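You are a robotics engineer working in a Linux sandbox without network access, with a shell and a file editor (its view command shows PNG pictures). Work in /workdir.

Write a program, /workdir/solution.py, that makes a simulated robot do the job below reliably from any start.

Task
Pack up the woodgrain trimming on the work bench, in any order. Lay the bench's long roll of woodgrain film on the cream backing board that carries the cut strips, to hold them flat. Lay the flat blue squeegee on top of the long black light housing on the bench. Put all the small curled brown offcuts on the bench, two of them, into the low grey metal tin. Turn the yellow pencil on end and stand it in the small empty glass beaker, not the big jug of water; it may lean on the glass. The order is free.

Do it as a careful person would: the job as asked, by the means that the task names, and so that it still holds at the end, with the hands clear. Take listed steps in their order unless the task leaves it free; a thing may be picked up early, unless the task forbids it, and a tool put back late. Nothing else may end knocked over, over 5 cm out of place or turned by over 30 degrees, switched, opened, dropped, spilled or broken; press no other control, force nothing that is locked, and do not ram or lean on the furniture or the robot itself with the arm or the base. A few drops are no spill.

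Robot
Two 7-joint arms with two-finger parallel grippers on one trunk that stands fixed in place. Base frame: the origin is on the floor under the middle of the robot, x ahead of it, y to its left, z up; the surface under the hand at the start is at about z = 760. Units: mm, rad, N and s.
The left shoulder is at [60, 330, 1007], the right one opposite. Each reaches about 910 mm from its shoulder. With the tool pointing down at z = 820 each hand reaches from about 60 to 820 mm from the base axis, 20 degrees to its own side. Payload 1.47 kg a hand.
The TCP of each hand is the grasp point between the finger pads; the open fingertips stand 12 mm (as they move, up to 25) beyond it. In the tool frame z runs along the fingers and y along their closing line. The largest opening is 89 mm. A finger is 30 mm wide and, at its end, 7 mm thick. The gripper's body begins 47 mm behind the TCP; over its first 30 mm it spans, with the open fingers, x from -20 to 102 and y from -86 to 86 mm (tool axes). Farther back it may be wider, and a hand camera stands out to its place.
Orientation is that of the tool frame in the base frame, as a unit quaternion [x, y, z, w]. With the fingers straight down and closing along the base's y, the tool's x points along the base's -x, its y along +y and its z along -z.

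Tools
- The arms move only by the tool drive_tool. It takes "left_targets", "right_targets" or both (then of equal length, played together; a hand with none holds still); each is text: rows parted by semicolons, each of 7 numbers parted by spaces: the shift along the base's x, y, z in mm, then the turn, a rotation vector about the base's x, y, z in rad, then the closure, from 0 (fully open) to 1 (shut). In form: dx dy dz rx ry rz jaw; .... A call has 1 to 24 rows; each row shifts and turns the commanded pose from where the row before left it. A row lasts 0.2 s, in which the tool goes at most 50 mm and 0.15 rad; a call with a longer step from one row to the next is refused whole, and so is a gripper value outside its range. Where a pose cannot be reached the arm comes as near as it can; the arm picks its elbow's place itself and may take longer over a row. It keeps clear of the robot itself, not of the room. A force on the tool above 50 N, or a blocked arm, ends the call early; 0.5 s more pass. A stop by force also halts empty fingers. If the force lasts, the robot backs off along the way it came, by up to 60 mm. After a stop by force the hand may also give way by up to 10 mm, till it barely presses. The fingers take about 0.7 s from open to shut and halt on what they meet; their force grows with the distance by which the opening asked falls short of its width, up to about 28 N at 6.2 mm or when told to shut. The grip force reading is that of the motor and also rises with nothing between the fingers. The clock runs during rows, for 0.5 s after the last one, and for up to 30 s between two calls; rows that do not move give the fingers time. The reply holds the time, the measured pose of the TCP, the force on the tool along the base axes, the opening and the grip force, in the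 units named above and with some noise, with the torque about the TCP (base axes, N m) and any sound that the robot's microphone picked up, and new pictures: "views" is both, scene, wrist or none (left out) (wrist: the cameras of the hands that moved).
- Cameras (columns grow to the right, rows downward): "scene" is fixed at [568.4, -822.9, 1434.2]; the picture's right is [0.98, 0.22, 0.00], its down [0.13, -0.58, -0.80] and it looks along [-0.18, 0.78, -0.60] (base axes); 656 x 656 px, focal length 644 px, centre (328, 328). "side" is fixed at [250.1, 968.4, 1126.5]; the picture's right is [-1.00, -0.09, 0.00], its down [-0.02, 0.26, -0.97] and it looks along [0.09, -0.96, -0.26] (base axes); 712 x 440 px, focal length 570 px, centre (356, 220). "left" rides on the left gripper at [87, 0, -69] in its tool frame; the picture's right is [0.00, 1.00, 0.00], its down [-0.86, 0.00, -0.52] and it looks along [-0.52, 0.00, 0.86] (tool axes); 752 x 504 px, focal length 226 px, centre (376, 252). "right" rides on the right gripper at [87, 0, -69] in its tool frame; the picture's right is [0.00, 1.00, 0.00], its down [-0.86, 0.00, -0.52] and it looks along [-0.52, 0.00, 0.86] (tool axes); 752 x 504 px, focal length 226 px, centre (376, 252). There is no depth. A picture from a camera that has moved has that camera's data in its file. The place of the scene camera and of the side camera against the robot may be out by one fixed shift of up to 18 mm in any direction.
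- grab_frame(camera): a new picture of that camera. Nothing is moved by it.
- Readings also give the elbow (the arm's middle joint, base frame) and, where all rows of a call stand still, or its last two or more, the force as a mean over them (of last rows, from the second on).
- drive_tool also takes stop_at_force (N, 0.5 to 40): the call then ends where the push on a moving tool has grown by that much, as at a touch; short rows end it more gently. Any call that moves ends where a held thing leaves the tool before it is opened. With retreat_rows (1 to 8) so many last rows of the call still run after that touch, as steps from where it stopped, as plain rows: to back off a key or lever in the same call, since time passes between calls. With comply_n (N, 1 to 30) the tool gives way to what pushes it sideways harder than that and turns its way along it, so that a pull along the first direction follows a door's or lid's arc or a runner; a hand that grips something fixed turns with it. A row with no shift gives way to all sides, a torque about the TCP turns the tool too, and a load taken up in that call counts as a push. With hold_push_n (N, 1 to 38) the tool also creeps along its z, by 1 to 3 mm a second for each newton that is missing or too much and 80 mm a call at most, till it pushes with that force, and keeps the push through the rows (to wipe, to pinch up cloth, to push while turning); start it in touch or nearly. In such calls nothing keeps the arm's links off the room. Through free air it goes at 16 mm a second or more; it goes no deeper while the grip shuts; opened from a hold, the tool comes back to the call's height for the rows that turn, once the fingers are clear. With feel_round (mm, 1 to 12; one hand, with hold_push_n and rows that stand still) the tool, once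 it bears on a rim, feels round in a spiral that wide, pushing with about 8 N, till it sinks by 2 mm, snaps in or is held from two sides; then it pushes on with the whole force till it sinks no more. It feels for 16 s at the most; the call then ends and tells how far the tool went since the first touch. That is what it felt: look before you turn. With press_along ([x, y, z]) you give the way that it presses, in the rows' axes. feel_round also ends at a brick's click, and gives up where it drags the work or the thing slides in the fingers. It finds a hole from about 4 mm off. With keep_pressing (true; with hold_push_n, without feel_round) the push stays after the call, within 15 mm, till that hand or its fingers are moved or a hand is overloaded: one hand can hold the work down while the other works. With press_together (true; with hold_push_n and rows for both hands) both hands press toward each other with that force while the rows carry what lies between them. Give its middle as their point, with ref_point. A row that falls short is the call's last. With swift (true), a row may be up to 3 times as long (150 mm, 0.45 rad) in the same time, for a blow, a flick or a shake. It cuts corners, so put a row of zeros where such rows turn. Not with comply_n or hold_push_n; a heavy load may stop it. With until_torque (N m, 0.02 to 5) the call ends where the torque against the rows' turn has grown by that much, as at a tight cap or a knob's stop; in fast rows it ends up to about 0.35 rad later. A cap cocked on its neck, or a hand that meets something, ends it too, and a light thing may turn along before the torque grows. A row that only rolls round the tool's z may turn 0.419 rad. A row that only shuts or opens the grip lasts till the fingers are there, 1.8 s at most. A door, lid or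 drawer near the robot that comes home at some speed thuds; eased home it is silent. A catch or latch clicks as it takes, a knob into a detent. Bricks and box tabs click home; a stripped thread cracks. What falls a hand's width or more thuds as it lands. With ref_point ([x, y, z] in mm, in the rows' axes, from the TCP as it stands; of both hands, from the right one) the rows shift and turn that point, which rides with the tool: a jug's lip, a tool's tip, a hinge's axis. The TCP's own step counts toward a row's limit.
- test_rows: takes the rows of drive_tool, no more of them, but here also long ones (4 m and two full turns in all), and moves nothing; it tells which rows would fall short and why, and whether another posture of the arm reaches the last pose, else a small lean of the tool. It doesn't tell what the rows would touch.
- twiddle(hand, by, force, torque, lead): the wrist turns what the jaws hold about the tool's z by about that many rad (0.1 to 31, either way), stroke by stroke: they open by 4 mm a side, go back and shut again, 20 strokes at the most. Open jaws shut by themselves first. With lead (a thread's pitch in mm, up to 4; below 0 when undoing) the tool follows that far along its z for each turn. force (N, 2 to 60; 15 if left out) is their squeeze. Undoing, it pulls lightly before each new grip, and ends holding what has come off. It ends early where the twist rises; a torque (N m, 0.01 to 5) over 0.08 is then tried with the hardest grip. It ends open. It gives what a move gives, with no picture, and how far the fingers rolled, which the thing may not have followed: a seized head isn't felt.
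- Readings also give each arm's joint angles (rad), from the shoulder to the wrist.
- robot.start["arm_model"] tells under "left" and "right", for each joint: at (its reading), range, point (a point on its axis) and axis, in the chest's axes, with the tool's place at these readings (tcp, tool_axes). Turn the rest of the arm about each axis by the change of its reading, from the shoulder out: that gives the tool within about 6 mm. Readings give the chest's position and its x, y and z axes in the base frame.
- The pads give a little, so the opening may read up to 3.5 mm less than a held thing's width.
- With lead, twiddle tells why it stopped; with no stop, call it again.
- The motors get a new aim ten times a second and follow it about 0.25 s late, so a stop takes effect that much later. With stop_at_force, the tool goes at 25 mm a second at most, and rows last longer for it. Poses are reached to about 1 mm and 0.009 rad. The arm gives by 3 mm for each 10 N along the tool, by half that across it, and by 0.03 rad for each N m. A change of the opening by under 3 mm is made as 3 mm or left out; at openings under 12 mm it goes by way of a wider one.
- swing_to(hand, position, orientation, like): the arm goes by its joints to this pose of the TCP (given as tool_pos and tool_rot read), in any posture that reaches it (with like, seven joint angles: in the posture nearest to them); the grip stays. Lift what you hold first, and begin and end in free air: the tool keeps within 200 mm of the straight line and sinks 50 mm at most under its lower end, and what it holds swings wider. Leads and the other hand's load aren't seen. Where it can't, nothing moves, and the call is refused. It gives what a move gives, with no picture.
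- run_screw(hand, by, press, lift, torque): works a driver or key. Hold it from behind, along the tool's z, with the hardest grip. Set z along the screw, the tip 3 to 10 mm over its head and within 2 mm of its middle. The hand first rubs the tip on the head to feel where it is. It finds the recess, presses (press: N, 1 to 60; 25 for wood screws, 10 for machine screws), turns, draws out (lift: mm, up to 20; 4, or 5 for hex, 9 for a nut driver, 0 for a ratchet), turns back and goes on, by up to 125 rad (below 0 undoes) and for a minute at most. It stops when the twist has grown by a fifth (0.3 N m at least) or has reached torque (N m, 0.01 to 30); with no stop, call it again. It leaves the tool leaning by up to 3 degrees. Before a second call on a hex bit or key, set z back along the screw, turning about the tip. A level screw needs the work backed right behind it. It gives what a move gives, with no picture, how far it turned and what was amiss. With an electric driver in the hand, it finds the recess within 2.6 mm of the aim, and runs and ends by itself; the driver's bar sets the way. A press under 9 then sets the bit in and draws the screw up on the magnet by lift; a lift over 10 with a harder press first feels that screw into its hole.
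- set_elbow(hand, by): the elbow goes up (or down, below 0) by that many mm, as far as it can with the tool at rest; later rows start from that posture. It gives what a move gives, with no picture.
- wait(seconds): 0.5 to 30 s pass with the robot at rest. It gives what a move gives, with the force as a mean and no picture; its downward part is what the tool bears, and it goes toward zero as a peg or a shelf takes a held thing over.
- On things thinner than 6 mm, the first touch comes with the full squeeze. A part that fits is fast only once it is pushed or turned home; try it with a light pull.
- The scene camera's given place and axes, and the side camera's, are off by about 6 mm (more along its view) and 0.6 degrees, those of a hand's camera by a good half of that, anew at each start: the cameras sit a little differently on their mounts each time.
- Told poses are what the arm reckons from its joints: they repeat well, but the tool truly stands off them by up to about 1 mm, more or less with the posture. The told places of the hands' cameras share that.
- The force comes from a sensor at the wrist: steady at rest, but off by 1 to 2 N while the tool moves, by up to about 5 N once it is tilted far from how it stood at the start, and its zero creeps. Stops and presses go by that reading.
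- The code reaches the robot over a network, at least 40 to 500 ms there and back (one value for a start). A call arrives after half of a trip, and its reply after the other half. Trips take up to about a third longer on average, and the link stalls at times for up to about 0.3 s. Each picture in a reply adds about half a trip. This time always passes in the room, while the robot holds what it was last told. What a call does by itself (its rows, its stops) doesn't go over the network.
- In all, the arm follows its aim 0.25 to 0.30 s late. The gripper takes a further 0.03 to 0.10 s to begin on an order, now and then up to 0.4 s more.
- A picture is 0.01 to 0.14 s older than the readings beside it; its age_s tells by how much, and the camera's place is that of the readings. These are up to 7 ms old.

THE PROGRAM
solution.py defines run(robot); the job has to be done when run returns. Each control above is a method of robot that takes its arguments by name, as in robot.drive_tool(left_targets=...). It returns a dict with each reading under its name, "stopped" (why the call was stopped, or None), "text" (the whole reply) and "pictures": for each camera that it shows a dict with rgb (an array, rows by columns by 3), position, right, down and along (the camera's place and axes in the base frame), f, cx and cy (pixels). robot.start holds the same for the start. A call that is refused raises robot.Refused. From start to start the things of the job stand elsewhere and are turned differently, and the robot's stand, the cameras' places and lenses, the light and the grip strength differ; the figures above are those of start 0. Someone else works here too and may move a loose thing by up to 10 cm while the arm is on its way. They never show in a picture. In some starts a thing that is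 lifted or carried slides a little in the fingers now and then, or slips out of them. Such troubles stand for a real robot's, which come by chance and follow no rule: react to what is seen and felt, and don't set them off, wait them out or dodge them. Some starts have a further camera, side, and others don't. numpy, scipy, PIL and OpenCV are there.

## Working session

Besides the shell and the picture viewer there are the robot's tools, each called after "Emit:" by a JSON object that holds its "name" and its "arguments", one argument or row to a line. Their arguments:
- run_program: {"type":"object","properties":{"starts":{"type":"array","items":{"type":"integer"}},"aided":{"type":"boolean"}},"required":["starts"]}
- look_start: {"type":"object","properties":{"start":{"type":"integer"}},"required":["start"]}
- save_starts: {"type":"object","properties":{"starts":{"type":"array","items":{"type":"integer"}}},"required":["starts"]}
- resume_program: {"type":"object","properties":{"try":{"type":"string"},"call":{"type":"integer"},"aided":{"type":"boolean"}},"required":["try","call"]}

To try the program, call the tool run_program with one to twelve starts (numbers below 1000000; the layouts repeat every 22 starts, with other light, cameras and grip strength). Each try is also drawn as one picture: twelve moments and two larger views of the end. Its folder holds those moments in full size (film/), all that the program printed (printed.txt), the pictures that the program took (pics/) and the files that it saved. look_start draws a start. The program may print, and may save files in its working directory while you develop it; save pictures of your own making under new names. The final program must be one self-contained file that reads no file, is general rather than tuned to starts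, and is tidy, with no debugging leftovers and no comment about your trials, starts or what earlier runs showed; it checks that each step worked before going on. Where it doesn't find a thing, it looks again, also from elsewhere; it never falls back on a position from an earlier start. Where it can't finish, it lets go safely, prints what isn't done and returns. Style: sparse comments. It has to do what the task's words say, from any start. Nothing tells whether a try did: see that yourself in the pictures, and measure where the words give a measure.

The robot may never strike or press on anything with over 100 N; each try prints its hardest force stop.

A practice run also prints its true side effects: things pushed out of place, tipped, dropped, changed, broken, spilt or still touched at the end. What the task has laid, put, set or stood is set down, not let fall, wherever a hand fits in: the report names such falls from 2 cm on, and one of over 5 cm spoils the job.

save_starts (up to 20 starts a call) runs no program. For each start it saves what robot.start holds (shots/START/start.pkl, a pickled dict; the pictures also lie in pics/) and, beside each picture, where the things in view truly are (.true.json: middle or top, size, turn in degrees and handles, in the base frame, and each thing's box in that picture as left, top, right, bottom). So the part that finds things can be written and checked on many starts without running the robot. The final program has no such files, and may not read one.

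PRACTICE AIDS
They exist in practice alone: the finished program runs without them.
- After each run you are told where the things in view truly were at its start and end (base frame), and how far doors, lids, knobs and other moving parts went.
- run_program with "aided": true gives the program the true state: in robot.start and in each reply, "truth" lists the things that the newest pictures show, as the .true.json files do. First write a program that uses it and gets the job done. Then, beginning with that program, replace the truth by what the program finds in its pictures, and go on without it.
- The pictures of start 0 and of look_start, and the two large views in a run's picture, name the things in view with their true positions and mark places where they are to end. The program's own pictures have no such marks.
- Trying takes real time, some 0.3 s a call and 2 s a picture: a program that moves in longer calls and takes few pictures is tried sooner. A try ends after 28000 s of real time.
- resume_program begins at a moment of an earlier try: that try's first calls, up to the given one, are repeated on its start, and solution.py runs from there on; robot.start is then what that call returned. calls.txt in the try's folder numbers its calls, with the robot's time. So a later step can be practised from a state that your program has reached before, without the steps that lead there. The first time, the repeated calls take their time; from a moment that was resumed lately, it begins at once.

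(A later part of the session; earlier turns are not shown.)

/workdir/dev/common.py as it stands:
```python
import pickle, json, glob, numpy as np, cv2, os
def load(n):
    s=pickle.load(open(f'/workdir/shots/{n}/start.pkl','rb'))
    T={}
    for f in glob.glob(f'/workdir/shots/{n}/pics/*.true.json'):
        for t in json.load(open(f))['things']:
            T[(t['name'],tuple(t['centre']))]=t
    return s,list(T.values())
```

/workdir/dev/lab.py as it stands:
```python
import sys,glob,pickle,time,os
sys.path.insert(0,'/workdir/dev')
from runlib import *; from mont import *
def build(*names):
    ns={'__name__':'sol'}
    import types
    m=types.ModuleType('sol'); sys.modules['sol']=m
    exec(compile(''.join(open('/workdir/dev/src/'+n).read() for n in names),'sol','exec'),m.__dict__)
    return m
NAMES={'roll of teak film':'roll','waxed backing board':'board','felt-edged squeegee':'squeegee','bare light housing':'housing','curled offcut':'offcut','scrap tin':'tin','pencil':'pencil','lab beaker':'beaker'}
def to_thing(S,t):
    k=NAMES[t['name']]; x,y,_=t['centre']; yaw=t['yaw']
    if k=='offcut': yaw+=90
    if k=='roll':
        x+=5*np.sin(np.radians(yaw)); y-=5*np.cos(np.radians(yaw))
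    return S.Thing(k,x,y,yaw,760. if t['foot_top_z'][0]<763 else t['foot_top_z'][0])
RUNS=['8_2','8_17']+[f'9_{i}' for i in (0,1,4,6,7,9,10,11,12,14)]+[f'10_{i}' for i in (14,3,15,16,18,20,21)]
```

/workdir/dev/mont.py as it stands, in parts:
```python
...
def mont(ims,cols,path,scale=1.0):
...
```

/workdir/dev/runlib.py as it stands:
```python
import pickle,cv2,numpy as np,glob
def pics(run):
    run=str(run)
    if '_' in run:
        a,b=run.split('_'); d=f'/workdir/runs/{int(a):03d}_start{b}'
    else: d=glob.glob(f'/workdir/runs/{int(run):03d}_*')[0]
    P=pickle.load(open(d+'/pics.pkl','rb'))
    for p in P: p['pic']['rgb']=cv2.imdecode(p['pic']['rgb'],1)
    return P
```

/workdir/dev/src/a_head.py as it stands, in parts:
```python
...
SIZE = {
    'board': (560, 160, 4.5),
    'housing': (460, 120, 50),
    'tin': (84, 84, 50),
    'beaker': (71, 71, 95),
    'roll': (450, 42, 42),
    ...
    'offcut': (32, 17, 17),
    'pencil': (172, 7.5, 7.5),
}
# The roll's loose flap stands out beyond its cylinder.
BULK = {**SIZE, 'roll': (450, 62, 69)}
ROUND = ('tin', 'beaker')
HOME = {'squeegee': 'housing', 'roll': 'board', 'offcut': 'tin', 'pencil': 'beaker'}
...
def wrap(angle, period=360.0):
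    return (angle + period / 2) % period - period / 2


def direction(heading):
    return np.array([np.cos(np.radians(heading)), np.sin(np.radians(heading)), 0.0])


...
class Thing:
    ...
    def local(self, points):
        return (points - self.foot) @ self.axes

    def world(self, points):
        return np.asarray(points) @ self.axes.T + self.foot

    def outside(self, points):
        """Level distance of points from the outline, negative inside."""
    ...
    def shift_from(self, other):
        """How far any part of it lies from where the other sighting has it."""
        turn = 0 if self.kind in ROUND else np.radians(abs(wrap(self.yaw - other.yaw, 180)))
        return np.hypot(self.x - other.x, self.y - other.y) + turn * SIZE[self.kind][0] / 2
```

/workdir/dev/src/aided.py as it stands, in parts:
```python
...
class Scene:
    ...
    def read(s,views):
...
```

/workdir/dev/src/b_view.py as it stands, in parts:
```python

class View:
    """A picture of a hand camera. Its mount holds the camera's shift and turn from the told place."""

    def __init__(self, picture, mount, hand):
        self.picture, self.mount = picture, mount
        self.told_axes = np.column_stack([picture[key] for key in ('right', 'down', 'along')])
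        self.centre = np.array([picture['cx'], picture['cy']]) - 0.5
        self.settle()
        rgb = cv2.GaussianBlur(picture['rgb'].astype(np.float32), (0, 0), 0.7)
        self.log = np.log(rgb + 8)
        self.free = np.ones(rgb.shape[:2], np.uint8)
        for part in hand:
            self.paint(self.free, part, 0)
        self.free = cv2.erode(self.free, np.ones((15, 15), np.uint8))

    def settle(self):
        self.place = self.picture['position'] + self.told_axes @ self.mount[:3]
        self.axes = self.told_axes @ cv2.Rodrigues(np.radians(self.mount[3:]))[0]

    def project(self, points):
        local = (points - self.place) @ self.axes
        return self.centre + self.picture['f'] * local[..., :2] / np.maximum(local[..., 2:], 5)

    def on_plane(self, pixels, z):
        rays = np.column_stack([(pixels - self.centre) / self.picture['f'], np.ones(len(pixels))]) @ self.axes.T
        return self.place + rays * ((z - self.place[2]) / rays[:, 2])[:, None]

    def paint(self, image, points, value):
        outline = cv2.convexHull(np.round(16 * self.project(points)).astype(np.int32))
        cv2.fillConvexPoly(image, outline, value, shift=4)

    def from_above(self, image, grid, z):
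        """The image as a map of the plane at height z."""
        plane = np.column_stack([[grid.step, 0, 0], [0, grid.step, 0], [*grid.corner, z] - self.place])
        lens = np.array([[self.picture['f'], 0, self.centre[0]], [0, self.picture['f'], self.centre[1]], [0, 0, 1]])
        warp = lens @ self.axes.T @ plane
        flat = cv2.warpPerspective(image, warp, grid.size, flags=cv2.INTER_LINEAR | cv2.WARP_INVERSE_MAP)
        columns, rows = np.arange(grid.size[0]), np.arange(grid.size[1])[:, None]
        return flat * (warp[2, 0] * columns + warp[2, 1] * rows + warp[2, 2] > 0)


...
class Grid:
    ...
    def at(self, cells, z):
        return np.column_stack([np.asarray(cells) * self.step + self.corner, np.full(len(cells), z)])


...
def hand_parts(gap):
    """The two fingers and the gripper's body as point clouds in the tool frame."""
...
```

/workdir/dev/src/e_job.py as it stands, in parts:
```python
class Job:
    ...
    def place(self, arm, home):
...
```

View /workdir/dev/m0.jpg

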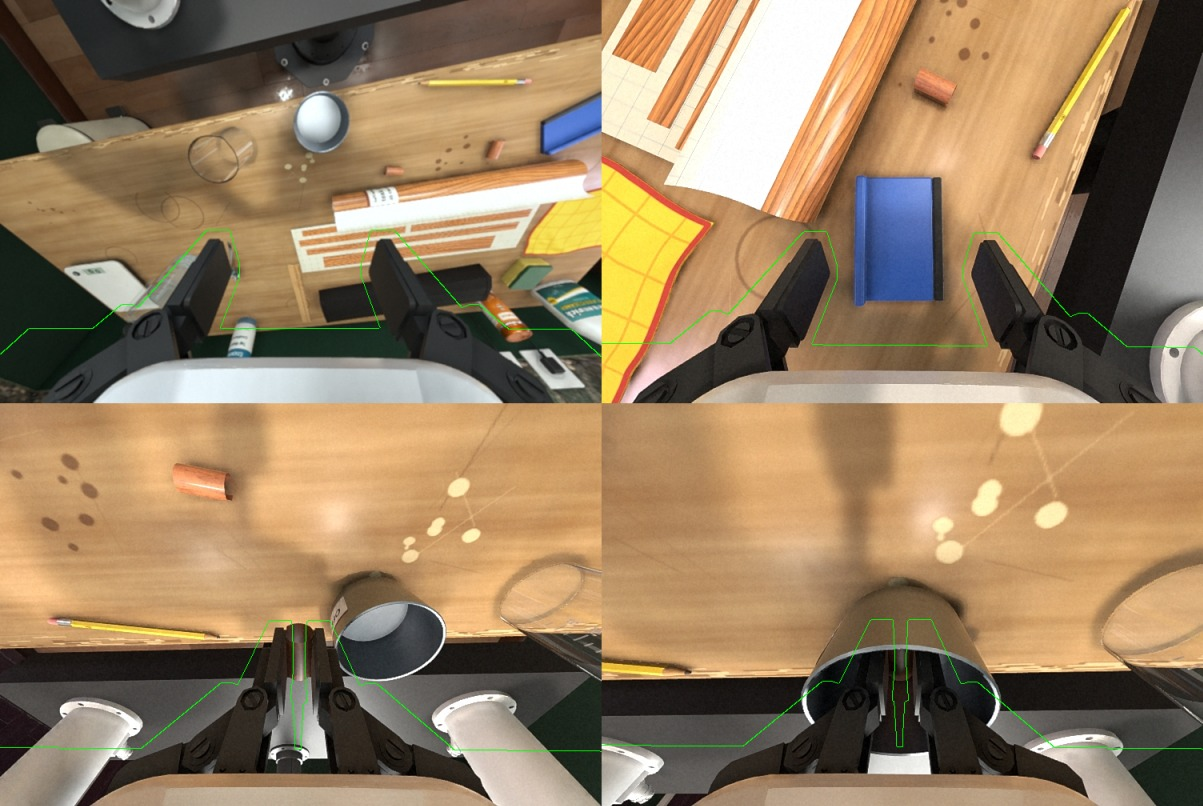

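```bash
cd /workdir/dev && cat > t2.py <<'E'
from lab import *
S=build('a_head.py','b_view.py')
from scipy.spatial.transform import Rotation
def mk(p,mounts):
    R=Rotation.from_quat(p['rot']).as_matrix()
    return S.View(p['pic'],mounts[p['cam']],[q@R.T+p['pos'] for q in S.hand_parts(p['opening'])])
def feat(log): return np.stack([log[...,0]-log[...,1],log[...,1]-log[...,2],log[...,1]],-1)
D={}; TAB=[]
rng=np.random.default_rng(0)
def samp(v,pts):
    px=np.round(v.project(pts)).astype(int); ok=(px[:,0]>=0)&(px[:,0]<752)&(px[:,1]>=0)&(px[:,1]<504)
    px=px[ok]; px=px[v.free[px[:,1],px[:,0]]>0]
    return feat(v.log[px[:,1],px[:,0]])
def box(t,l,w,z,n=60,off=(0,0)): return t.world(np.column_stack([off[0]+rng.uniform(-l/2,l/2,n),off[1]+rng.uniform(-w/2,w/2,n),np.full(n,z)]))
for r in RUNS:
    P=pics(r); mounts=pickle.load(open(f'/tmp/mount_{r}.pkl','rb'))
    K={k:to_thing(S,t) for k,t in P[7]['known'].items()}
    for i,p in enumerate(P[:11]):
        v=mk(p,mounts)
        pts=np.column_stack([rng.uniform(270,680,3000),rng.uniform(-420,350,3000),np.full(3000,760.)])
        pts=pts[np.min([t.outside(pts) for t in K.values()],axis=0)>45]
        f=samp(v,pts)
        if len(f)<100: continue
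        tab=np.median(f,0); TAB.append((r,p['cam'],i,*tab))
        def add(k,pts):
            f=samp(v,pts)-tab
            if len(f): D.setdefault(k,[]).append(np.column_stack([f,np.full(len(f),len(TAB))]))
        add('table',pts[:200])
        b=K['waxed backing board']
        add('cream',box(b,14,100,4,off=(268,0))); add('cream',box(b,14,100,4,off=(-268,0))); add('strip',box(b,300,25,4,off=(0,48)))
        add('blue',box(K['felt-edged squeegee'],80,36,8)); add('dark',box(K['bare light housing'],400,50,50))
        add('offcut',box(K['o0'],16,5,10,30)); add('offcut',box(K['o1'],16,5,10,30)); add('pencil',box(K['pencil'],100,2,4.5))
        add('tin',box(K['scrap tin'],50,50,50)); 
        ro=K['roll of teak film']
        side=ro.local(v.place)[1]
        if side<-20: add('roll',box(ro,300,3,24,off=(0,-16))); add('flap',box(ro,400,6,50,off=(0,19)))
T=np.array([t[3:] for t in TAB]); print('table abs',np.percentile(T,[0,5,50,95,100],axis=0).round(2).T)
for r in RUNS[:4]:
    for c in('left','right'): print(r,c,[tuple(np.round(t[3:],2).tolist()) for t in TAB if t[0]==r and t[1]==c][:5])
for k,v in D.items():
    v=np.vstack(v); D[k]=v; print(k,len(v),*[np.percentile(v[:,j],[2,15,50,85,98]).round(2) for j in range(3)])
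pickle.dump(D,open('/tmp/cols.pkl','wb'))
cols=dict(table=(150,110,60),cream=(120,120,120),strip=(255,140,0),blue=(0,0,255),dark=(0,0,0),offcut=(200,0,0),pencil=(200,200,0),tin=(0,180,200),roll=(255,0,255),flap=(0,200,0))
ims=[np.full((600,700,3),255,np.uint8) for _ in range(2)]
allp=np.vstack([np.column_stack([v[rng.integers(0,len(v),2500),:3],np.full(2500,i)]) for i,v in enumerate(D.values())]); rng.shuffle(allp)
for a,b,l,i in allp:
    c=cols[list(D)[int(i)]]
    cv2.circle(ims[0],(int(420+a*420),int(300-b*250)),1,c,-1); cv2.circle(ims[1],(int(420+a*420),int(150-l*220)),1,c,-1)
mont(ims,2,'m0.jpg')
E
python3 t2.py
```

```text
table abs [[0.2  0.23 0.26 0.32 0.34]
 [0.34 0.36 0.4  0.43 0.46]
 [4.65 4.82 4.95 5.15 5.33]]
8_2 left [(0.2800000011920929, 0.4099999964237213, 4.869999885559082), (0.27000001072883606, 0.4000000059604645, 4.900000095367432), (0.25999999046325684, 0.3700000047683716, 4.889999866485596), (0.27000001072883606, 0.38999998569488525, 4.96999979019165), (0.27000001072883606, 0.4000000059604645, 4.940000057220459)]
8_2 right [(0.25999999046325684, 0.4000000059604645, 4.96999979019165), (0.25999999046325684, 0.4000000059604645, 4.940000057220459), (0.25, 0.38999998569488525, 4.949999809265137), (0.25999999046325684, 0.3700000047683716, 4.869999885559082)]
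8_17 left [(0.25, 0.3700000047683716, 4.96999979019165), (0.25, 0.3700000047683716, 5.03000020980835), (0.23999999463558197, 0.3499999940395355, 5.110000133514404), (0.23999999463558197, 0.3499999940395355, 5.21999979019165)]
8_17 right [(0.28999999165534973, 0.4000000059604645, 4.940000057220459), (0.28999999165534973, 0.4000000059604645, 4.949999809265137), (0.28999999165534973, 0.4000000059604645, 4.929999828338623), (0.28999999165534973, 0.38999998569488525, 4.960000038146973)]
9_0 left [(0.23999999463558197, 0.4000000059604645, 4.929999828338623), (0.23000000417232513, 0.4000000059604645, 5.119999885559082), (0.20999999344348907, 0.3499999940395355, 5.139999866485596), (0.2199999988079071, 0.36000001430511475, 5.159999847412109), (0.23000000417232513, 0.38999998569488525, 5.099999904632568)]
9_0 right [(0.23999999463558197, 0.38999998569488525, 4.889999866485596), (0.23999999463558197, 0.38999998569488525, 4.980000019073486), (0.23999999463558197, 0.38999998569488525, 4.940000057220459), (0.23999999463558197, 0.3700000047683716, 4.960000038146973)]
9_1 left [(0.25999999046325684, 0.38999998569488525, 5.059999942779541), (0.25999999046325684, 0.4000000059604645, 5.099999904632568), (0.25, 0.3799999952316284, 5.269999980926514)]
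9_1 right [(0.28999999165534973, 0.41999998688697815, 4.920000076293945), (0.30000001192092896, 0.41999998688697815, 4.809999942779541), (0.28999999165534973, 0.41999998688697815, 4.960000038146973), (0.28999999165534973, 0.4000000059604645, 4.980000019073486)]
table 21001 [-0.12 -0.02  0.    0.02  0.04] [-0.16 -0.03  0.    0.03  0.05] [-0.39 -0.13 -0.    0.1   0.23]
cream 13232 [-0.25 -0.22 -0.21 -0.14  0.15] [-0.31 -0.28 -0.25 -0.23  0.08] [-0.12  0.26  0.42  0.49  0.54]
strip 6187 [0.1  0.13 0.16 0.2  0.24] [-0.01  0.04  0.09  0.17  0.26] [-0.33 -0.2  -0.09  0.03  0.12]
blue 6842 [-0.64 -0.61 -0.53 -0.45 -0.4 ] [-0.94 -0.9  -0.86 -0.8  -0.75] [-0.56 -0.39 -0.25 -0.13 -0.01]
dark 3925 [-0.23 -0.2  -0.18 -0.15 -0.11] [-0.36 -0.33 -0.3  -0.27 -0.23] [-1.68 -1.56 -1.45 -1.35 -1.07]
offcut 8496 [0.06 0.11 0.16 0.2  0.24] [-0.18 -0.13 -0.08 -0.02  0.02] [-0.41 -0.24 -0.06  0.08  0.19]
pencil 9646 [-0.25 -0.19 -0.11 -0.07 -0.03] [-0.3   0.16  0.42  0.55  0.7 ] [0.03 0.2  0.36 0.48 0.59]
tin 5762 [-0.37 -0.33 -0.3  -0.27 -0.25] [-0.49 -0.46 -0.42 -0.37 -0.35] [-1.21 -0.92 -0.63  0.13  0.59]
roll 5124 [-0.25 -0.09  0.16  0.2   0.24] [-0.35 -0.24  0.12  0.18  0.24] [-0.54 -0.19 -0.02  0.15  0.57]
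flap 4957 [-0.33 -0.27 -0.25 -0.23 -0.19] [-0.4  -0.38 -0.35 -0.31 -0.27] [0.27 0.43 0.55 0.63 0.7 ]
```

View /workdir/dev/m0.jpg

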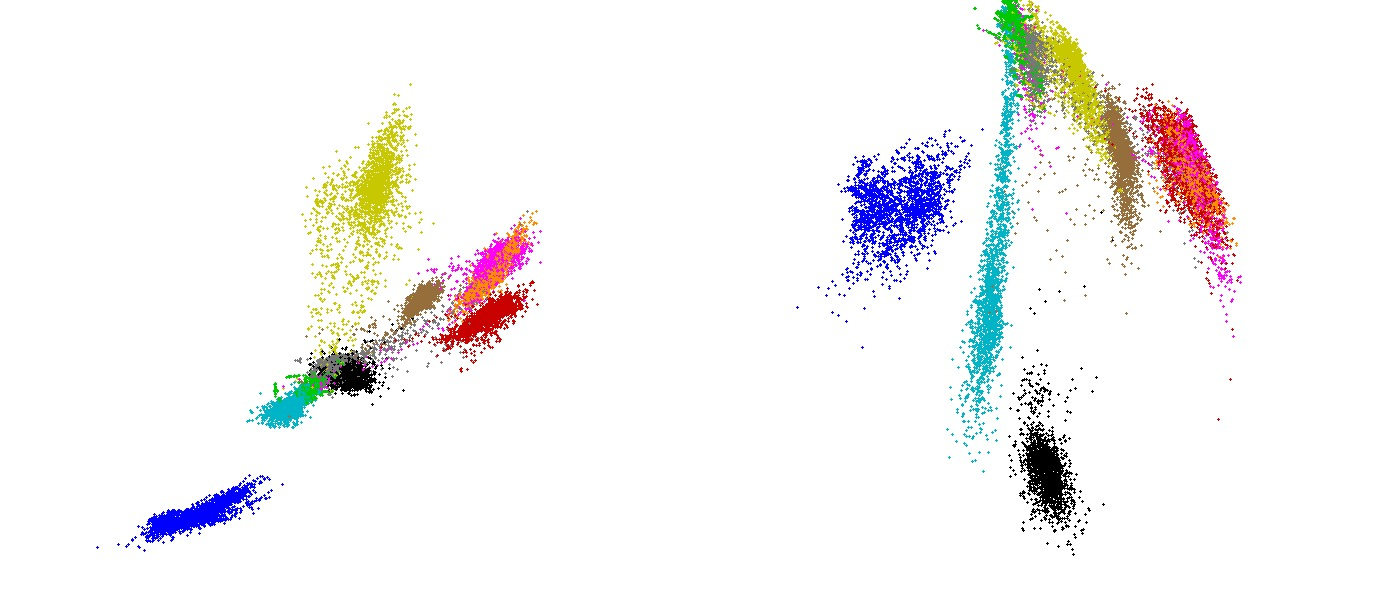

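```bash
cd /workdir/dev && python3 -c "
from common import *
import collections
S=collections.Counter()
for n in range(22):
    s,T=load(n); b=[t for t in T if 'backing board' in t['name']][0]
    for t in T:
        if 'strip' in t['name']: S[(t['name'][:6],t['centre'][0]-b['centre'][0],t['centre'][1]-b['centre'][1],tuple(t['size']),b['yaw'])]+=1
for k,v in S.items(): print(k,v)
s,T=load(1)
print([(t['name'],t['centre'],t['size']) for t in T if 'strip' not in t['name']])
"; cat > t3.py <<'E'
from lab import *
ims=[]
def crop(r,i,x,y,w,h,s): 
    im=pics(r)[i]['pic']['rgb']; return cv2.resize(im[y:y+h,x:x+w],None,fx=s,fy=s,interpolation=cv2.INTER_CUBIC)
ims=[pics('9_4')[i]['pic']['rgb'] for i in (3,6,13,7)]
mont(ims,2,'m0.jpg')
E
python3 t3.py
```

```text
('narrow', -63.0, 0.0, (510.0, 19.0, 1.0), -90.0) 22
('short ', -32.0, 137.0, (262.0, 22.0, 1.0), -90.0) 22
('long w', 2.0, 0.0, (510.0, 22.0, 1.0), -90.0) 22
('short ', -32.0, -137.0, (262.0, 22.0, 1.0), -90.0) 22
('wide w', 48.0, 0.0, (430.0, 43.0, 1.0), -90.0) 14Traceback (most recent call last):
  File "<string>", line 11, in <module>
    print([(t['name'],t['centre'],t['size']) for t in T if 'strip' not in t['name']])
                                  ~^^^^^^^^
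KeyError: 'size'
```

View /workdir/dev/m0.jpg

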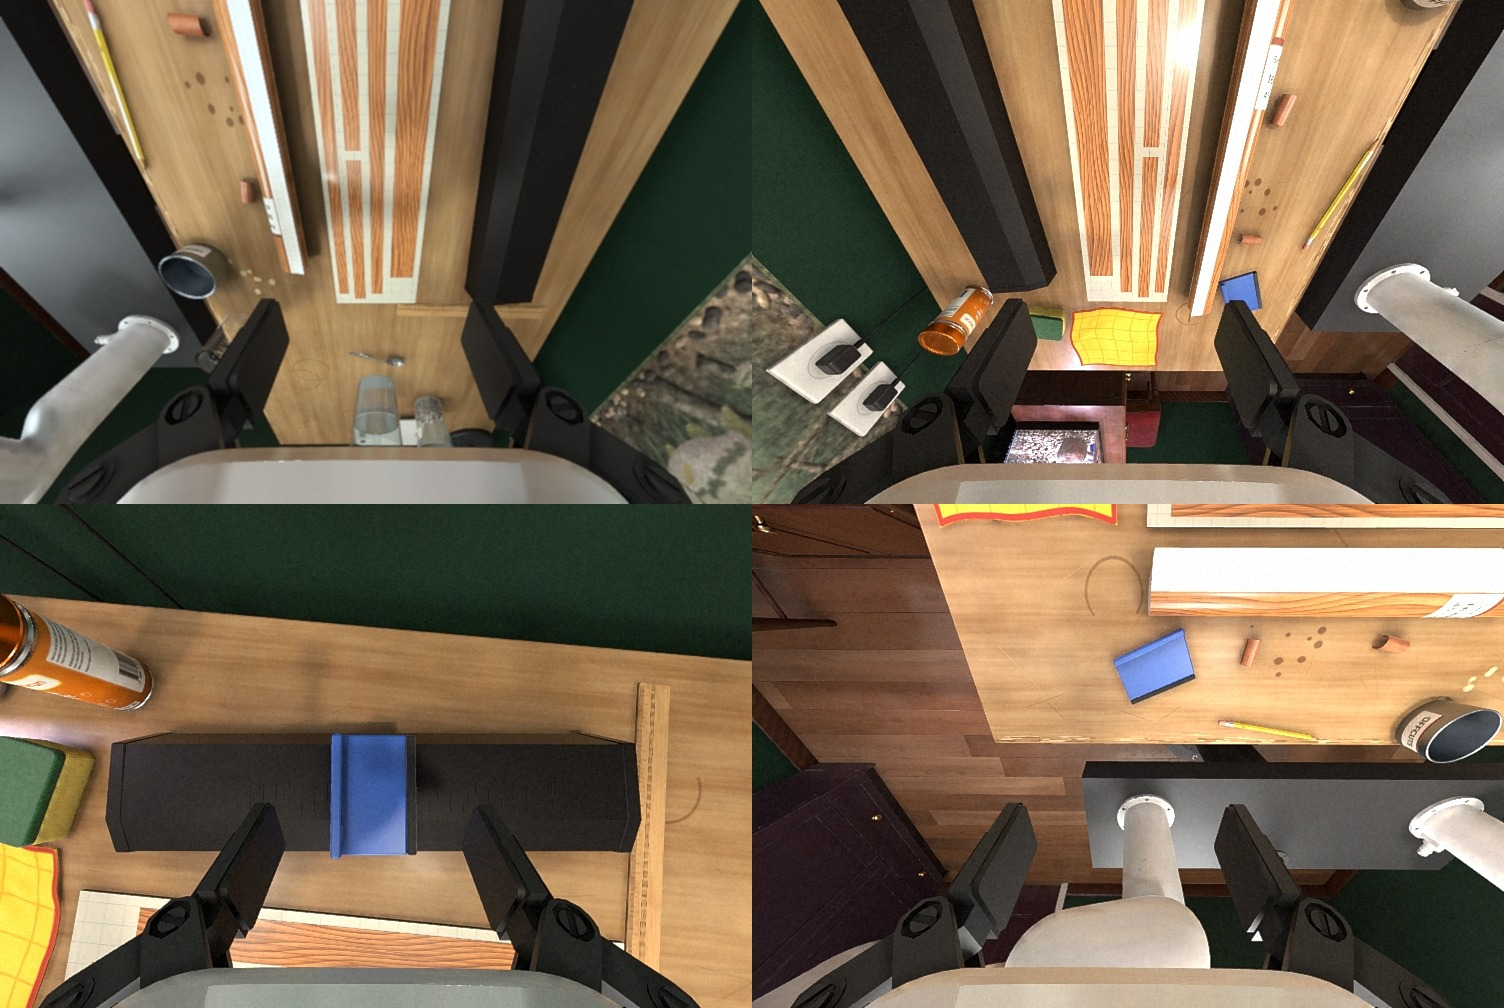

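```bash
cd /workdir/dev && python3 - <<'E'
v=open('src/b_view.py').read()
v=v.replace('''        self.free = cv2.erode(self.free, np.ones((15, 15), np.uint8))
''','''        self.free = cv2.erode(self.free, np.ones((15, 15), np.uint8))
        self.shows = self.colours()

    def colours(self):
        """For each surface, a map from 0 to 1 of how much the pixels look like it.
        Colours are taken relative to the bench's wood, which cancels the light and the camera's cast."""
        red, green, blue = np.moveaxis(self.log, 2, 0)
        tones = np.dstack([red - green, green - blue, green])
        sample = tones[::6, ::6][self.free[::6, ::6] > 0]
        wood = np.array([*WOOD, 0])
        for spread in (0.14, 0.07):
            near = (np.linalg.norm(sample[:, :2] - wood[:2], axis=1) < spread) & (sample[:, 2] > 4.3)
            wood = np.median(sample[near], axis=0) if near.sum() > 30 else np.array([*WOOD, 5.0])
        warm, yellow, light = np.moveaxis(tones - wood.astype(np.float32), 2, 0)
        hue, grey = warm - 0.65 * yellow, -1.14 * warm - 1.76 * yellow
        lit = ramp(light, -1.2, -0.8)
        ridge = cv2.morphologyEx(light, cv2.MORPH_BLACKHAT, np.ones((7, 7), np.uint8))
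        return {'pale': ramp(grey, 0.15, 0.5) * ramp(grey, 1.6, 1.2) * ramp(light, -0.5, -0.1),
                'teak': ramp(hue, 0.02, 0.07) * ramp(grey, 0.1, -0.1) * lit,
                'brown': ramp(hue, 0.07, 0.17) * ramp(grey, 0.9, 0.5) * lit,
                'yellow': ramp(hue, -0.06, -0.22) * ramp(light, -0.9, -0.5),
                'blue': ramp(grey, 1.2, 1.7) * lit,
                'black': ramp(light, -0.6, -1.1),
                'steel': ramp(grey, 0.55, 0.95) * ramp(grey, 1.8, 1.4),
                'rim': ramp(ridge, 0.04, 0.3),
                'wood': ramp(np.hypot(warm, yellow), 0.16, 0.08) * lit}
''')
v=v.replace('''

class View:''','''

def ramp(value, low, high):
    return np.clip((value - low) / (high - low), 0, 1)


class View:''',1)
open('src/b_view.py','w').write(v)
a=open('src/a_head.py').read()
a=a.replace("COUNT =","WOOD = (0.26, 0.40)\nCOUNT =")
a=a.replace("""    'pencil': (172, 7.5, 7.5),
""","""    'pencil': (172, 7.5, 7.5),
    'stood': (130, 130, 160),
""").replace("ROUND = ('tin', 'beaker')","ROUND = ('tin', 'beaker', 'stood')")
open('src/a_head.py','w').write(a)
E
cat > src/b_shape.py <<'E'


def prism(length, section, middle=0.0):
    return np.array([(middle + x, y, z) for x in (-length / 2, length / 2) for y, z in section])


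def circle(radius, count=12):
    return [radius * direction(angle)[:2] for angle in np.arange(count) * 360 / count]


def rod(length, diameter):
    return prism(length, [(y, z + diameter / 2) for y, z in circle(diameter / 2)])


def disc(diameter, z):
    return np.array([(x, y, z) for x, y in circle(diameter / 2, 32)])


def slab(length, left, right, z, middle=0.0):
    return prism(length, [(left, z), (right, z)], middle)


def grown(points, by):
    return np.vstack([points + [x, y, 0] for x, y in circle(by, 8)])


# Each shape is a list of convex parts with their surface, drawn in this order.
# None stands for a part that should look unlike the thing.
SHAPES = {
    'board': [('pale', slab(560, -80, 80, 4)), ('teak', slab(510, -72.5, -53.5, 4)),
              ('teak', slab(536, -43, -21, 4)), ('teak', slab(510, -9, 13, 4)),
              ('teak', slab(430, 26.5, 69.5, 4))],
    'housing': [('black', prism(460, [(-60, 0), (-60, 25), (-27, 50), (27, 50), (60, 25), (60, 0)]))],
    'tin': [('steel', disc(84, 50))],
    'beaker': [('rim', disc(73, 94)), (None, disc(66, 94))],
    'roll': [('teak', rod(450, 42))],
    'squeegee': [('blue', prism(100, [(-29, 0), (-29, 7), (25, 16), (35, 12), (35, 0)]))],
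    'offcut': [('brown', rod(32, 17))],
    'pencil': [('yellow', rod(140, 7.5))],
    'stood': [('yellow', grown(np.array([(-17, 0, 22), (48, 0, 138)]), 4))],
}
FLAP = np.array([(-8, 19.5), (12, 25), (31, 48)])
HALO = {'board': 8, 'housing': 10, 'tin': 8, 'beaker': 3.5, 'roll': 10, 'squeegee': 8,
        'offcut': 6, 'pencil': 6, 'stood': 6}
SURROUND = {kind: grown(parts[0][1], HALO[kind]) for kind, parts in SHAPES.items()}


def parts_of(thing, eye):
    """The thing's surround and its parts in the base frame, in drawing order for an eye there."""
    parts, surround = SHAPES[thing.kind], SURROUND[thing.kind]
    if thing.kind == 'roll':
        cos, sin = direction(thing.spin)[:2]
        section = FLAP @ [[cos, -sin], [sin, cos]]
        chord, sight = section[-1] - section[0], thing.local(eye)[1:] - [0, 21]
        backing = chord[0] * sight[1] - chord[1] * sight[0] > 0
        flap = prism(450, section + [0, 21])
        parts = (parts + [('pale' if backing else 'teak', flap)])[::1 if section[1] @ sight > 0 else -1]
        surround = np.vstack([surround, grown(flap, HALO['roll'])])
    return [(surface, thing.world(points)) for surface, points in [(None, surround), *parts]]


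class Search:
    """Looks for one kind of thing in some views, leaving out what other things hide or explain."""

    def __init__(self, kind, views, hiders=(), board=None):
        self.kind, self.views = kind, views
        self.surfaces = ['teak', 'pale'] if kind in ('roll', 'board') else [SHAPES[kind][0][0]]
        self.maps, self.masks = [], []
        for view in views:
            mask = view.free.copy()
            for thing in hiders:
                view.paint(mask, thing.world(grown(BODY[thing.kind], 2)), 0)
            maps = np.dstack([view.shows[surface] for surface in self.surfaces])
            if board:
                maps = maps * (1 - self.expected(view, board))
            self.maps.append(maps)
            self.masks.append(mask)

    def expected(self, view, board):
        labels = np.zeros(view.free.shape, np.uint8)
        for surface, points in parts_of(board, view.place)[1:]:
            view.paint(labels, points, 1 + (surface == 'teak'))
        share = {'pale': labels == 1, 'teak': labels == 2, 'brown': 0.6 * (labels == 2)}
        return np.dstack([cv2.dilate(np.float32(share[surface]), np.ones((3, 3))) for surface in self.surfaces])

    def rate(self, thing):
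        """How much better the thing's outline matches inside than around it, and how much of it is seen."""
        sums, counts, whole = np.zeros(2), np.zeros(2), 1.0
        for view, maps, mask in zip(self.views, self.maps, self.masks):
            parts = parts_of(thing, view.place)
            outlines = [cv2.convexHull(np.round(16 * view.project(points)).astype(np.int32)) for _, points in parts]
            low = np.clip(outlines[0].min(axis=(0, 1)) // 16, 0, None)
            high = np.minimum(outlines[0].max(axis=(0, 1)) // 16 + 2, mask.shape[::-1])
            if (high <= low).any():
                continue
            box = np.s_[low[1]:high[1], low[0]:high[0]]
            labels = np.zeros(mask[box].shape, np.uint8)
            for (surface, _), outline in zip(parts, outlines):
                label = 2 + self.surfaces.index(surface) if surface else 1
                cv2.fillConvexPoly(labels, outline - 16 * low.astype(np.int32), label, shift=4)
            labels *= mask[box]
            for label in range(1, len(self.surfaces) + 2):
                region = (labels == label).view(np.uint8)
                count, means = cv2.countNonZero(region), cv2.mean(maps[box], region)
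                sums[int(label > 1)] += count * (means[label - 2] if label > 1 else sum(means))
                counts[int(label > 1)] += count
        around, inside = sums / (counts + 20)
        return inside - around

    def polish(self, thing, steps=(4, 2, 1)):
        best = replace(thing, quality=self.rate(thing))
        for step in steps:
            for _ in range(8):
                start = best
                moves = [(step, 0, 0, 0), (0, step, 0, 0)]
                if self.kind not in ('tin', 'beaker'):
                    moves.append((0, 0, np.degrees(2 * step / SIZE[self.kind][0]), 0))
                if self.kind == 'roll':
                    moves.append((0, 0, 0, 5 * step))
                for move, sign in itertools.product(moves, (1, -1)):
                    along, across, turn, spin = np.multiply(move, sign)
                    x, y, _ = best.world([along, across, 0])
                    trial = replace(best, x=x, y=y, yaw=best.yaw + turn, spin=best.spin + spin)
                    trial.quality = self.rate(trial)
                    if trial.quality > best.quality + 0.001:
                        best = trial
                if best is start:
                    break
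        return best

    def scan(self, z, middle=(550, 50), reach=(420, 680), count=3):
        """The likeliest places on a surface at height z, from maps of the views seen from above."""
        length, _, height = SIZE[self.kind]
        step = 4.0 if length > 400 else 1.5 if self.kind == 'beaker' else 2.0
        grid = Grid(tuple(np.subtract(middle, reach)), tuple(int(2 * r / step) for r in reach), step)
        level = z + np.mean(SHAPES[self.kind][0][1][:, 2])
        cells = grid.at(np.indices(grid.size[::-1])[::-1].reshape(2, -1).T, level).reshape(*grid.size[::-1], 3)
        total, weights = 0, 0
        for view, maps, mask in zip(self.views, self.maps, self.masks):
            height = view.place[2] - level
            detail = view.picture['f'] * height / np.linalg.norm(cells - view.place, axis=2) ** 2
            weight = np.float32(view.from_above(mask, grid, level) * np.minimum(detail, 1) ** 2)
            total = total + np.dstack([view.from_above(layer, grid, level) for layer in cv2.split(maps)]) * weight[..., None]
            weights = weights + weight
        means = cv2.split(total / (weights[..., None] + 0.01))
        period = 1 if self.kind in ROUND else 360 if self.kind in ('roll', 'board', 'squeegee') else 180
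        yaws = np.arange(0, period, np.clip(1400 / length, 3, 22.5))
        scores = np.array([sum(cv2.filter2D(mean, -1, kernel, borderType=cv2.BORDER_CONSTANT)
                               for mean, kernel in zip(means, self.kernels(yaw, step))) for yaw in yaws])
        best, found = scores.max(axis=0), []
        for _ in range(count):
            row, column = np.unravel_index(best.argmax(), best.shape)
            found.append(Thing(self.kind, *cells[row, column, :2], yaws[scores[:, row, column].argmax()], z,
                               quality=best[row, column]))
            cv2.circle(best, (int(column), int(row)), int(max(SIZE[self.kind][1] / 2, 20) / step), -1, -1)
        return found

    def kernels(self, yaw, step):
        parts = parts_of(Thing(self.kind, 0, 0, yaw), np.array([0, 0, 1e4]))
        half = np.ceil(np.abs(parts[0][1][:, :2]).max(axis=0) / step).astype(int)
        labels = np.zeros(2 * half[::-1] + 1, np.uint8)
        for surface, points in parts:
            outline = cv2.convexHull(np.round(16 * (points[:, :2] / step + half)).astype(np.int32))
            cv2.fillConvexPoly(labels, outline, 2 + self.surfaces.index(surface) if surface else 1, shift=4)
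        return [np.float32((labels == 2 + index) / (labels > 1).sum() - (labels == 1) / (labels == 1).sum())
                for index in range(len(self.surfaces))]

BODY = {kind: parts[0][1] for kind, parts in SHAPES.items()}
BODY['roll'] = np.vstack([rod(450, 42), prism(450, FLAP + [0, 21])])
BODY['tin'] = np.vstack([disc(84, 0), disc(84, 50)])
BODY['squeegee'] = prism(100, [(-35, 0), (-35, 8), (35, 16), (35, 0)])
BODY['pencil'] = rod(172, 7.5)
E
cat >> lab.py <<'E'
from scipy.spatial.transform import Rotation
def mk(S,p,mounts):
    R=Rotation.from_quat(p['rot']).as_matrix()
    return S.View(p['pic'],mounts[p['cam']],[q@R.T+p['pos'] for q in S.hand_parts(p['opening'])])
def known(S,p): return {k:to_thing(S,t) for k,t in p['known'].items()}
def draw(S,v,things,im=None,col=(0,255,0)):
    im=v.picture['rgb'].copy() if im is None else im
    for t in things:
        for s,pts in S.parts_of(t,v.place)[1:]:
            cv2.polylines(im,[cv2.convexHull(np.round(16*v.project(pts)).astype(np.int32))],True,col,1,cv2.LINE_AA,4)
    return im
def err(S,f,t):
    d=t.local(f.foot); return f'{d[0]:.0f},{d[1]:.0f},{S.wrap(f.yaw-t.yaw,180) if f.kind not in S.ROUND else 0:.0f}'
E
cat > t4.py <<'E'
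from lab import *
S=build('a_head.py','b_view.py','b_shape.py')
for r in RUNS[:int(sys.argv[1])]:
    P=pics(r); mounts=pickle.load(open(f'/tmp/mount_{r}.pkl','rb'))
    V=[mk(S,p,mounts) for p in P[2:8]]; K=known(S,P[7]); found=[]; line=r
    for kind in ('board','housing','tin','beaker','roll','squeegee','pencil','offcut'):
        t0=time.time()
        hid=[f for f in found if f.kind not in('board','beaker')]
        s=S.Search(kind,V,hid,found[0] if kind in('roll','offcut') else None)
        n=2 if kind=='offcut' else 1
        C=s.scan(760.,count=n+1); t1=time.time()
        F=[s.polish(c) for c in C]
        found+=F[:n]
        for f,c in zip(F[:n],C):
            t=min([t for t in K.values() if t.kind==kind],key=lambda t:t.shift_from(f))
            line+=f' |{kind[:3]} {err(S,f,t)} q{f.quality:.2f}'
        line+=f'/{F[n].quality:.2f}'
        if len(sys.argv)>2: line+=f' {t1-t0:.1f}+{time.time()-t1:.1f}s'
    print(line,flush=True)
mont([draw(S,v,found) for v in V[:4]],2,'m0.jpg')
E
python3 t4.py 2 t
```

```text
8_2 |boa 2,0,-0 q0.57/0.45 0.7+0.1s |hou -1,-3,-0 q0.76/0.33 0.2+0.1s |tin 0,0,0 q0.91/0.43 0.0+0.0s |bea 2,-1,0 q0.44/0.27 0.1+0.0s |rol -0,1,-0 q0.61/0.08 0.6+0.2s |squ 1,1,1 q0.86/0.86 0.3+0.0s |pen 4,-1,-0 q0.78/0.77 0.2+0.1s |off -2,0,-2 q0.77 |off 1,-1,3 q0.68/0.12 0.1+0.0s
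8_17 |boa 0,0,0 q0.56/0.46 0.7+0.2s |hou 0,-4,0 q0.91/0.29 0.2+0.1s |tin 0,1,0 q0.91/0.42 0.0+0.0s |bea 2,1,0 q0.40/0.18 0.1+0.0s |rol 1,1,-0 q0.60/0.60 0.6+0.2s |squ 1,8,-0 q0.85/0.85 0.3+0.0s |pen 7,-0,-0 q0.79/0.79 0.2+0.1s |off 0,0,0 q0.74 |off 1,-1,0 q0.74/0.04 0.1+0.0s
```

View /workdir/dev/m0.jpg

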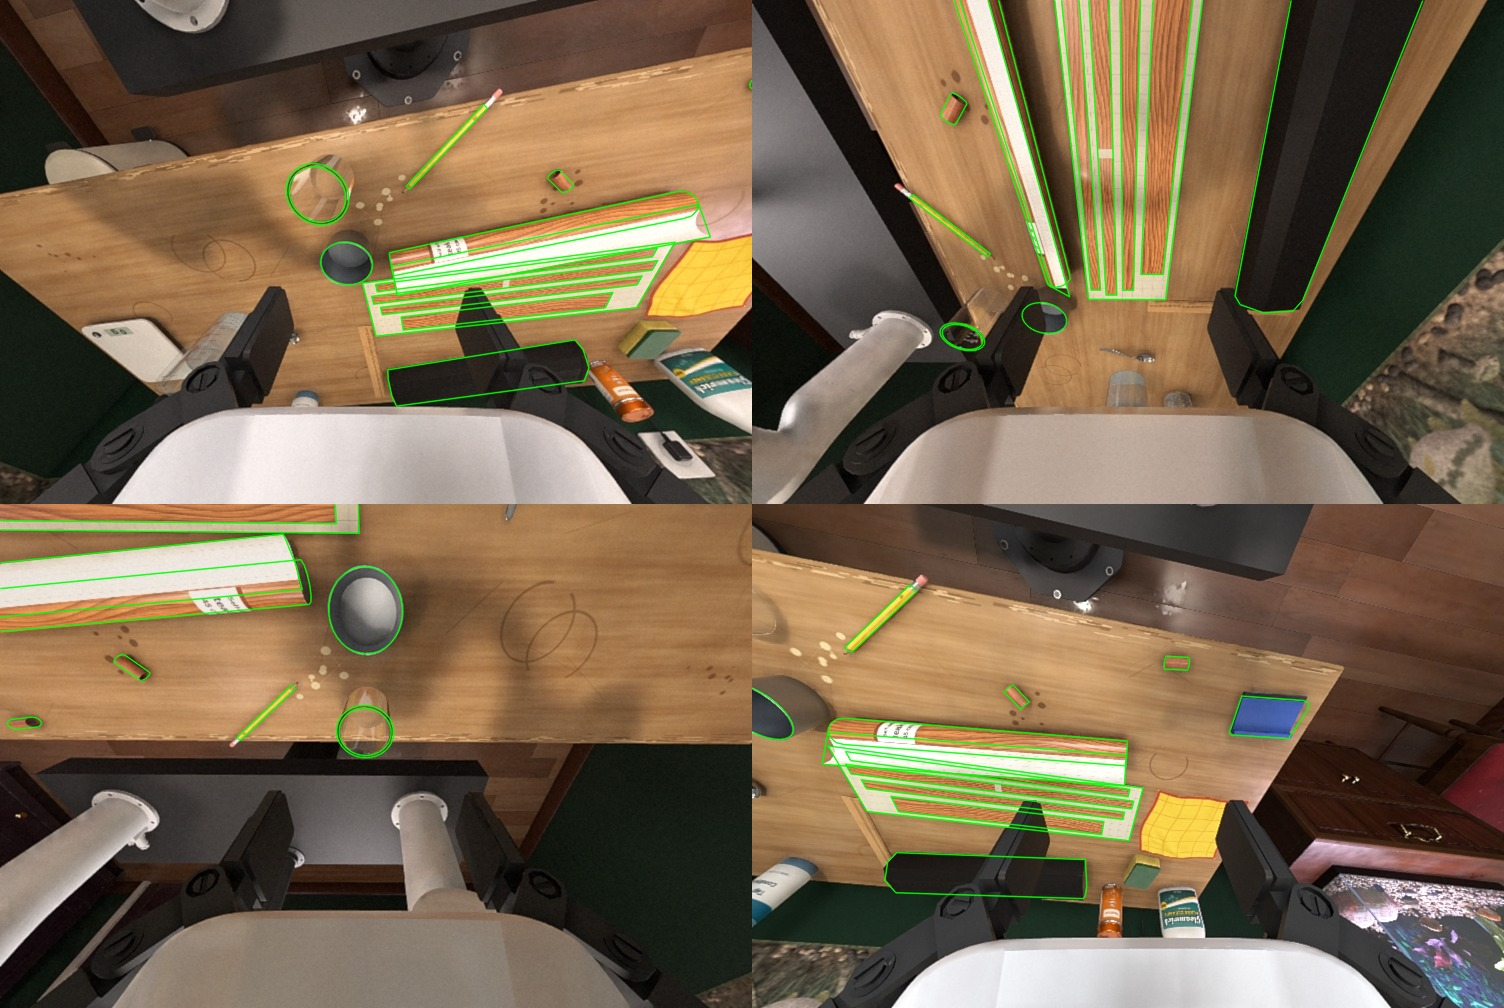

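```bash
cd /workdir/dev && python3 - <<'E'
s=open('src/b_shape.py').read()
s=s.replace("self.surfaces = ['teak', 'pale'] if kind in ('roll', 'board') else [SHAPES[kind][0][0]]","self.surfaces = list(dict.fromkeys(surface for surface, _ in SHAPES[kind] if surface))")
s=s.replace("""    'roll': [('teak', rod(450, 42))],""","""    'roll': [('teak', rod(450, 42)), ('pale', prism(450, FLAP + [0, 21]))],""")
s=s.replace("FLAP = np.array([(-8, 19.5), (12, 25), (31, 48)])\n","")
s=s.replace("# Each shape is","FLAP = np.array([(-8, 19.5), (12, 25), (31, 48)])\n\n# Each shape is")
s=s.replace("(parts + [('pale' if backing else 'teak', flap)])[::1","[parts[0], ('pale' if backing else 'teak', flap)][::1")
s=s.replace("(means[label - 2] if label > 1 else sum(means))","means[max(label - 2, 0)]")
s=s.replace("- (labels == 1) / (labels == 1).sum())","- (index == 0) * (labels == 1) / (labels == 1).sum())")
s=s.replace("""[('blue', prism(100, [(-29, 0), (-29, 7), (25, 16), (35, 12), (35, 0)]))],""","""[('blue', prism(100, [(-29, 0), (-29, 7), (25, 16), (35, 12), (35, 0)])),
                 ('black', prism(100, [(-35, 2), (-35, 8), (-29, 8)]))],""")
s=s.replace("SURROUND = {kind: grown(parts[0][1], HALO[kind]) for kind, parts in SHAPES.items()}","SURROUND = {kind: grown(np.vstack([p for _, p in parts[:1 if kind == 'roll' else 9]]), HALO[kind]) for kind, parts in SHAPES.items()}")
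open('src/b_shape.py','w').write(s)
E
cat > t5.py <<'E'
from lab import *
from scipy.optimize import minimize
S=build('a_head.py','b_view.py','b_shape.py')
kind=sys.argv[1]; data=[]
for r in RUNS[:19:2]:
    P=pics(r); mounts=pickle.load(open(f'/tmp/mount_{r}.pkl','rb'))
    V=[mk(S,p,mounts) for p in P[2:8]]; K=known(S,P[7])
    t=[t for t in K.values() if t.kind==kind][0]
    s=S.Search(kind,V,[k for k in K.values() if k.kind in('roll','tin') and k is not t],K['waxed backing board'] if kind=='roll' else None)
    for v in V: v.shows=None; v.log=None
    if kind=='squeegee':
        a=s.rate(t); t2=S.replace(t,yaw=t.yaw+180); b=s.rate(t2); print(round(a,2),round(b,2),end='; '); t=t if a>b else t2
    data.append((s,t))
def setp(p):
    if kind=='housing': S.SHAPES[kind]=[('black',S.prism(p[0],[(-p[1],0),(-p[1],p[2]),(-p[3],50),(p[3],50),(p[1],p[2]),(p[1],0)]))]
    if kind=='squeegee': S.SHAPES[kind]=[('blue',S.prism(p[0],[(p[1],0),(p[1],p[2]),(p[3],p[4]),(p[5],p[6]),(p[5],0)])),('black',S.prism(p[0],[(p[7],0),(p[7],p[8]),(p[1],p[8])]))]
    if kind=='beaker': S.SHAPES[kind]=[('rim',S.disc(p[0],p[2])),(None,S.disc(p[1],p[2]))]
    if kind=='tin': S.SHAPES[kind]=[('steel',S.disc(p[0],p[1]))]
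    if kind=='offcut': S.SHAPES[kind]=[('brown',S.rod(p[0],p[1]))]
    if kind=='roll': S.FLAP[:]=np.reshape(p,(3,2))
    if kind!='roll': S.SURROUND[kind]=S.grown(np.vstack([q for _,q in S.SHAPES[kind]]),S.HALO[kind])
p0={'housing':[460,60,25,27],'squeegee':[100,-29,7,25,16,35,12,-35,8],'beaker':[73,66,94],'tin':[84,50],'roll':S.FLAP.ravel().copy(),'offcut':[32,17]}[kind]
def f(p): setp(p); return -np.mean([s.rate(t) for s,t in data])
p0=np.array(p0,float)
r=minimize(f,p0,method='Nelder-Mead',options=dict(initial_simplex=np.vstack([p0,p0+3*np.eye(len(p0))]),maxfev=250,xatol=0.2))
print(kind,round(f(p0),3),r.fun.round(3),r.x.round(1))
E
for k in housing squeegee beaker tin roll offcut; do python3 t5.py $k; done
```

```text
housing -0.807 -0.849 [457.6  58.9  29.8  35.9]
0.85 0.7; 0.82 0.72; 0.79 0.65; 0.8 0.7; 0.82 0.7; 0.78 0.66; 0.86 0.68; 0.8 0.7; 0.78 0.73; 0.79 0.74; squeegee -0.804 -0.866 [ 96.8 -28.9   6.4  30.4  14.2  33.1  14.  -30.2   2. ]
beaker -0.351 -0.399 [70.3 65.8 93. ]
tin -0.838 -0.859 [85.9 48.7]
roll -0.628 -0.671 [-0.2 22.9 11.  18.5 31.1 44.9]
offcut -0.713 -0.728 [29.8 16.9]
```

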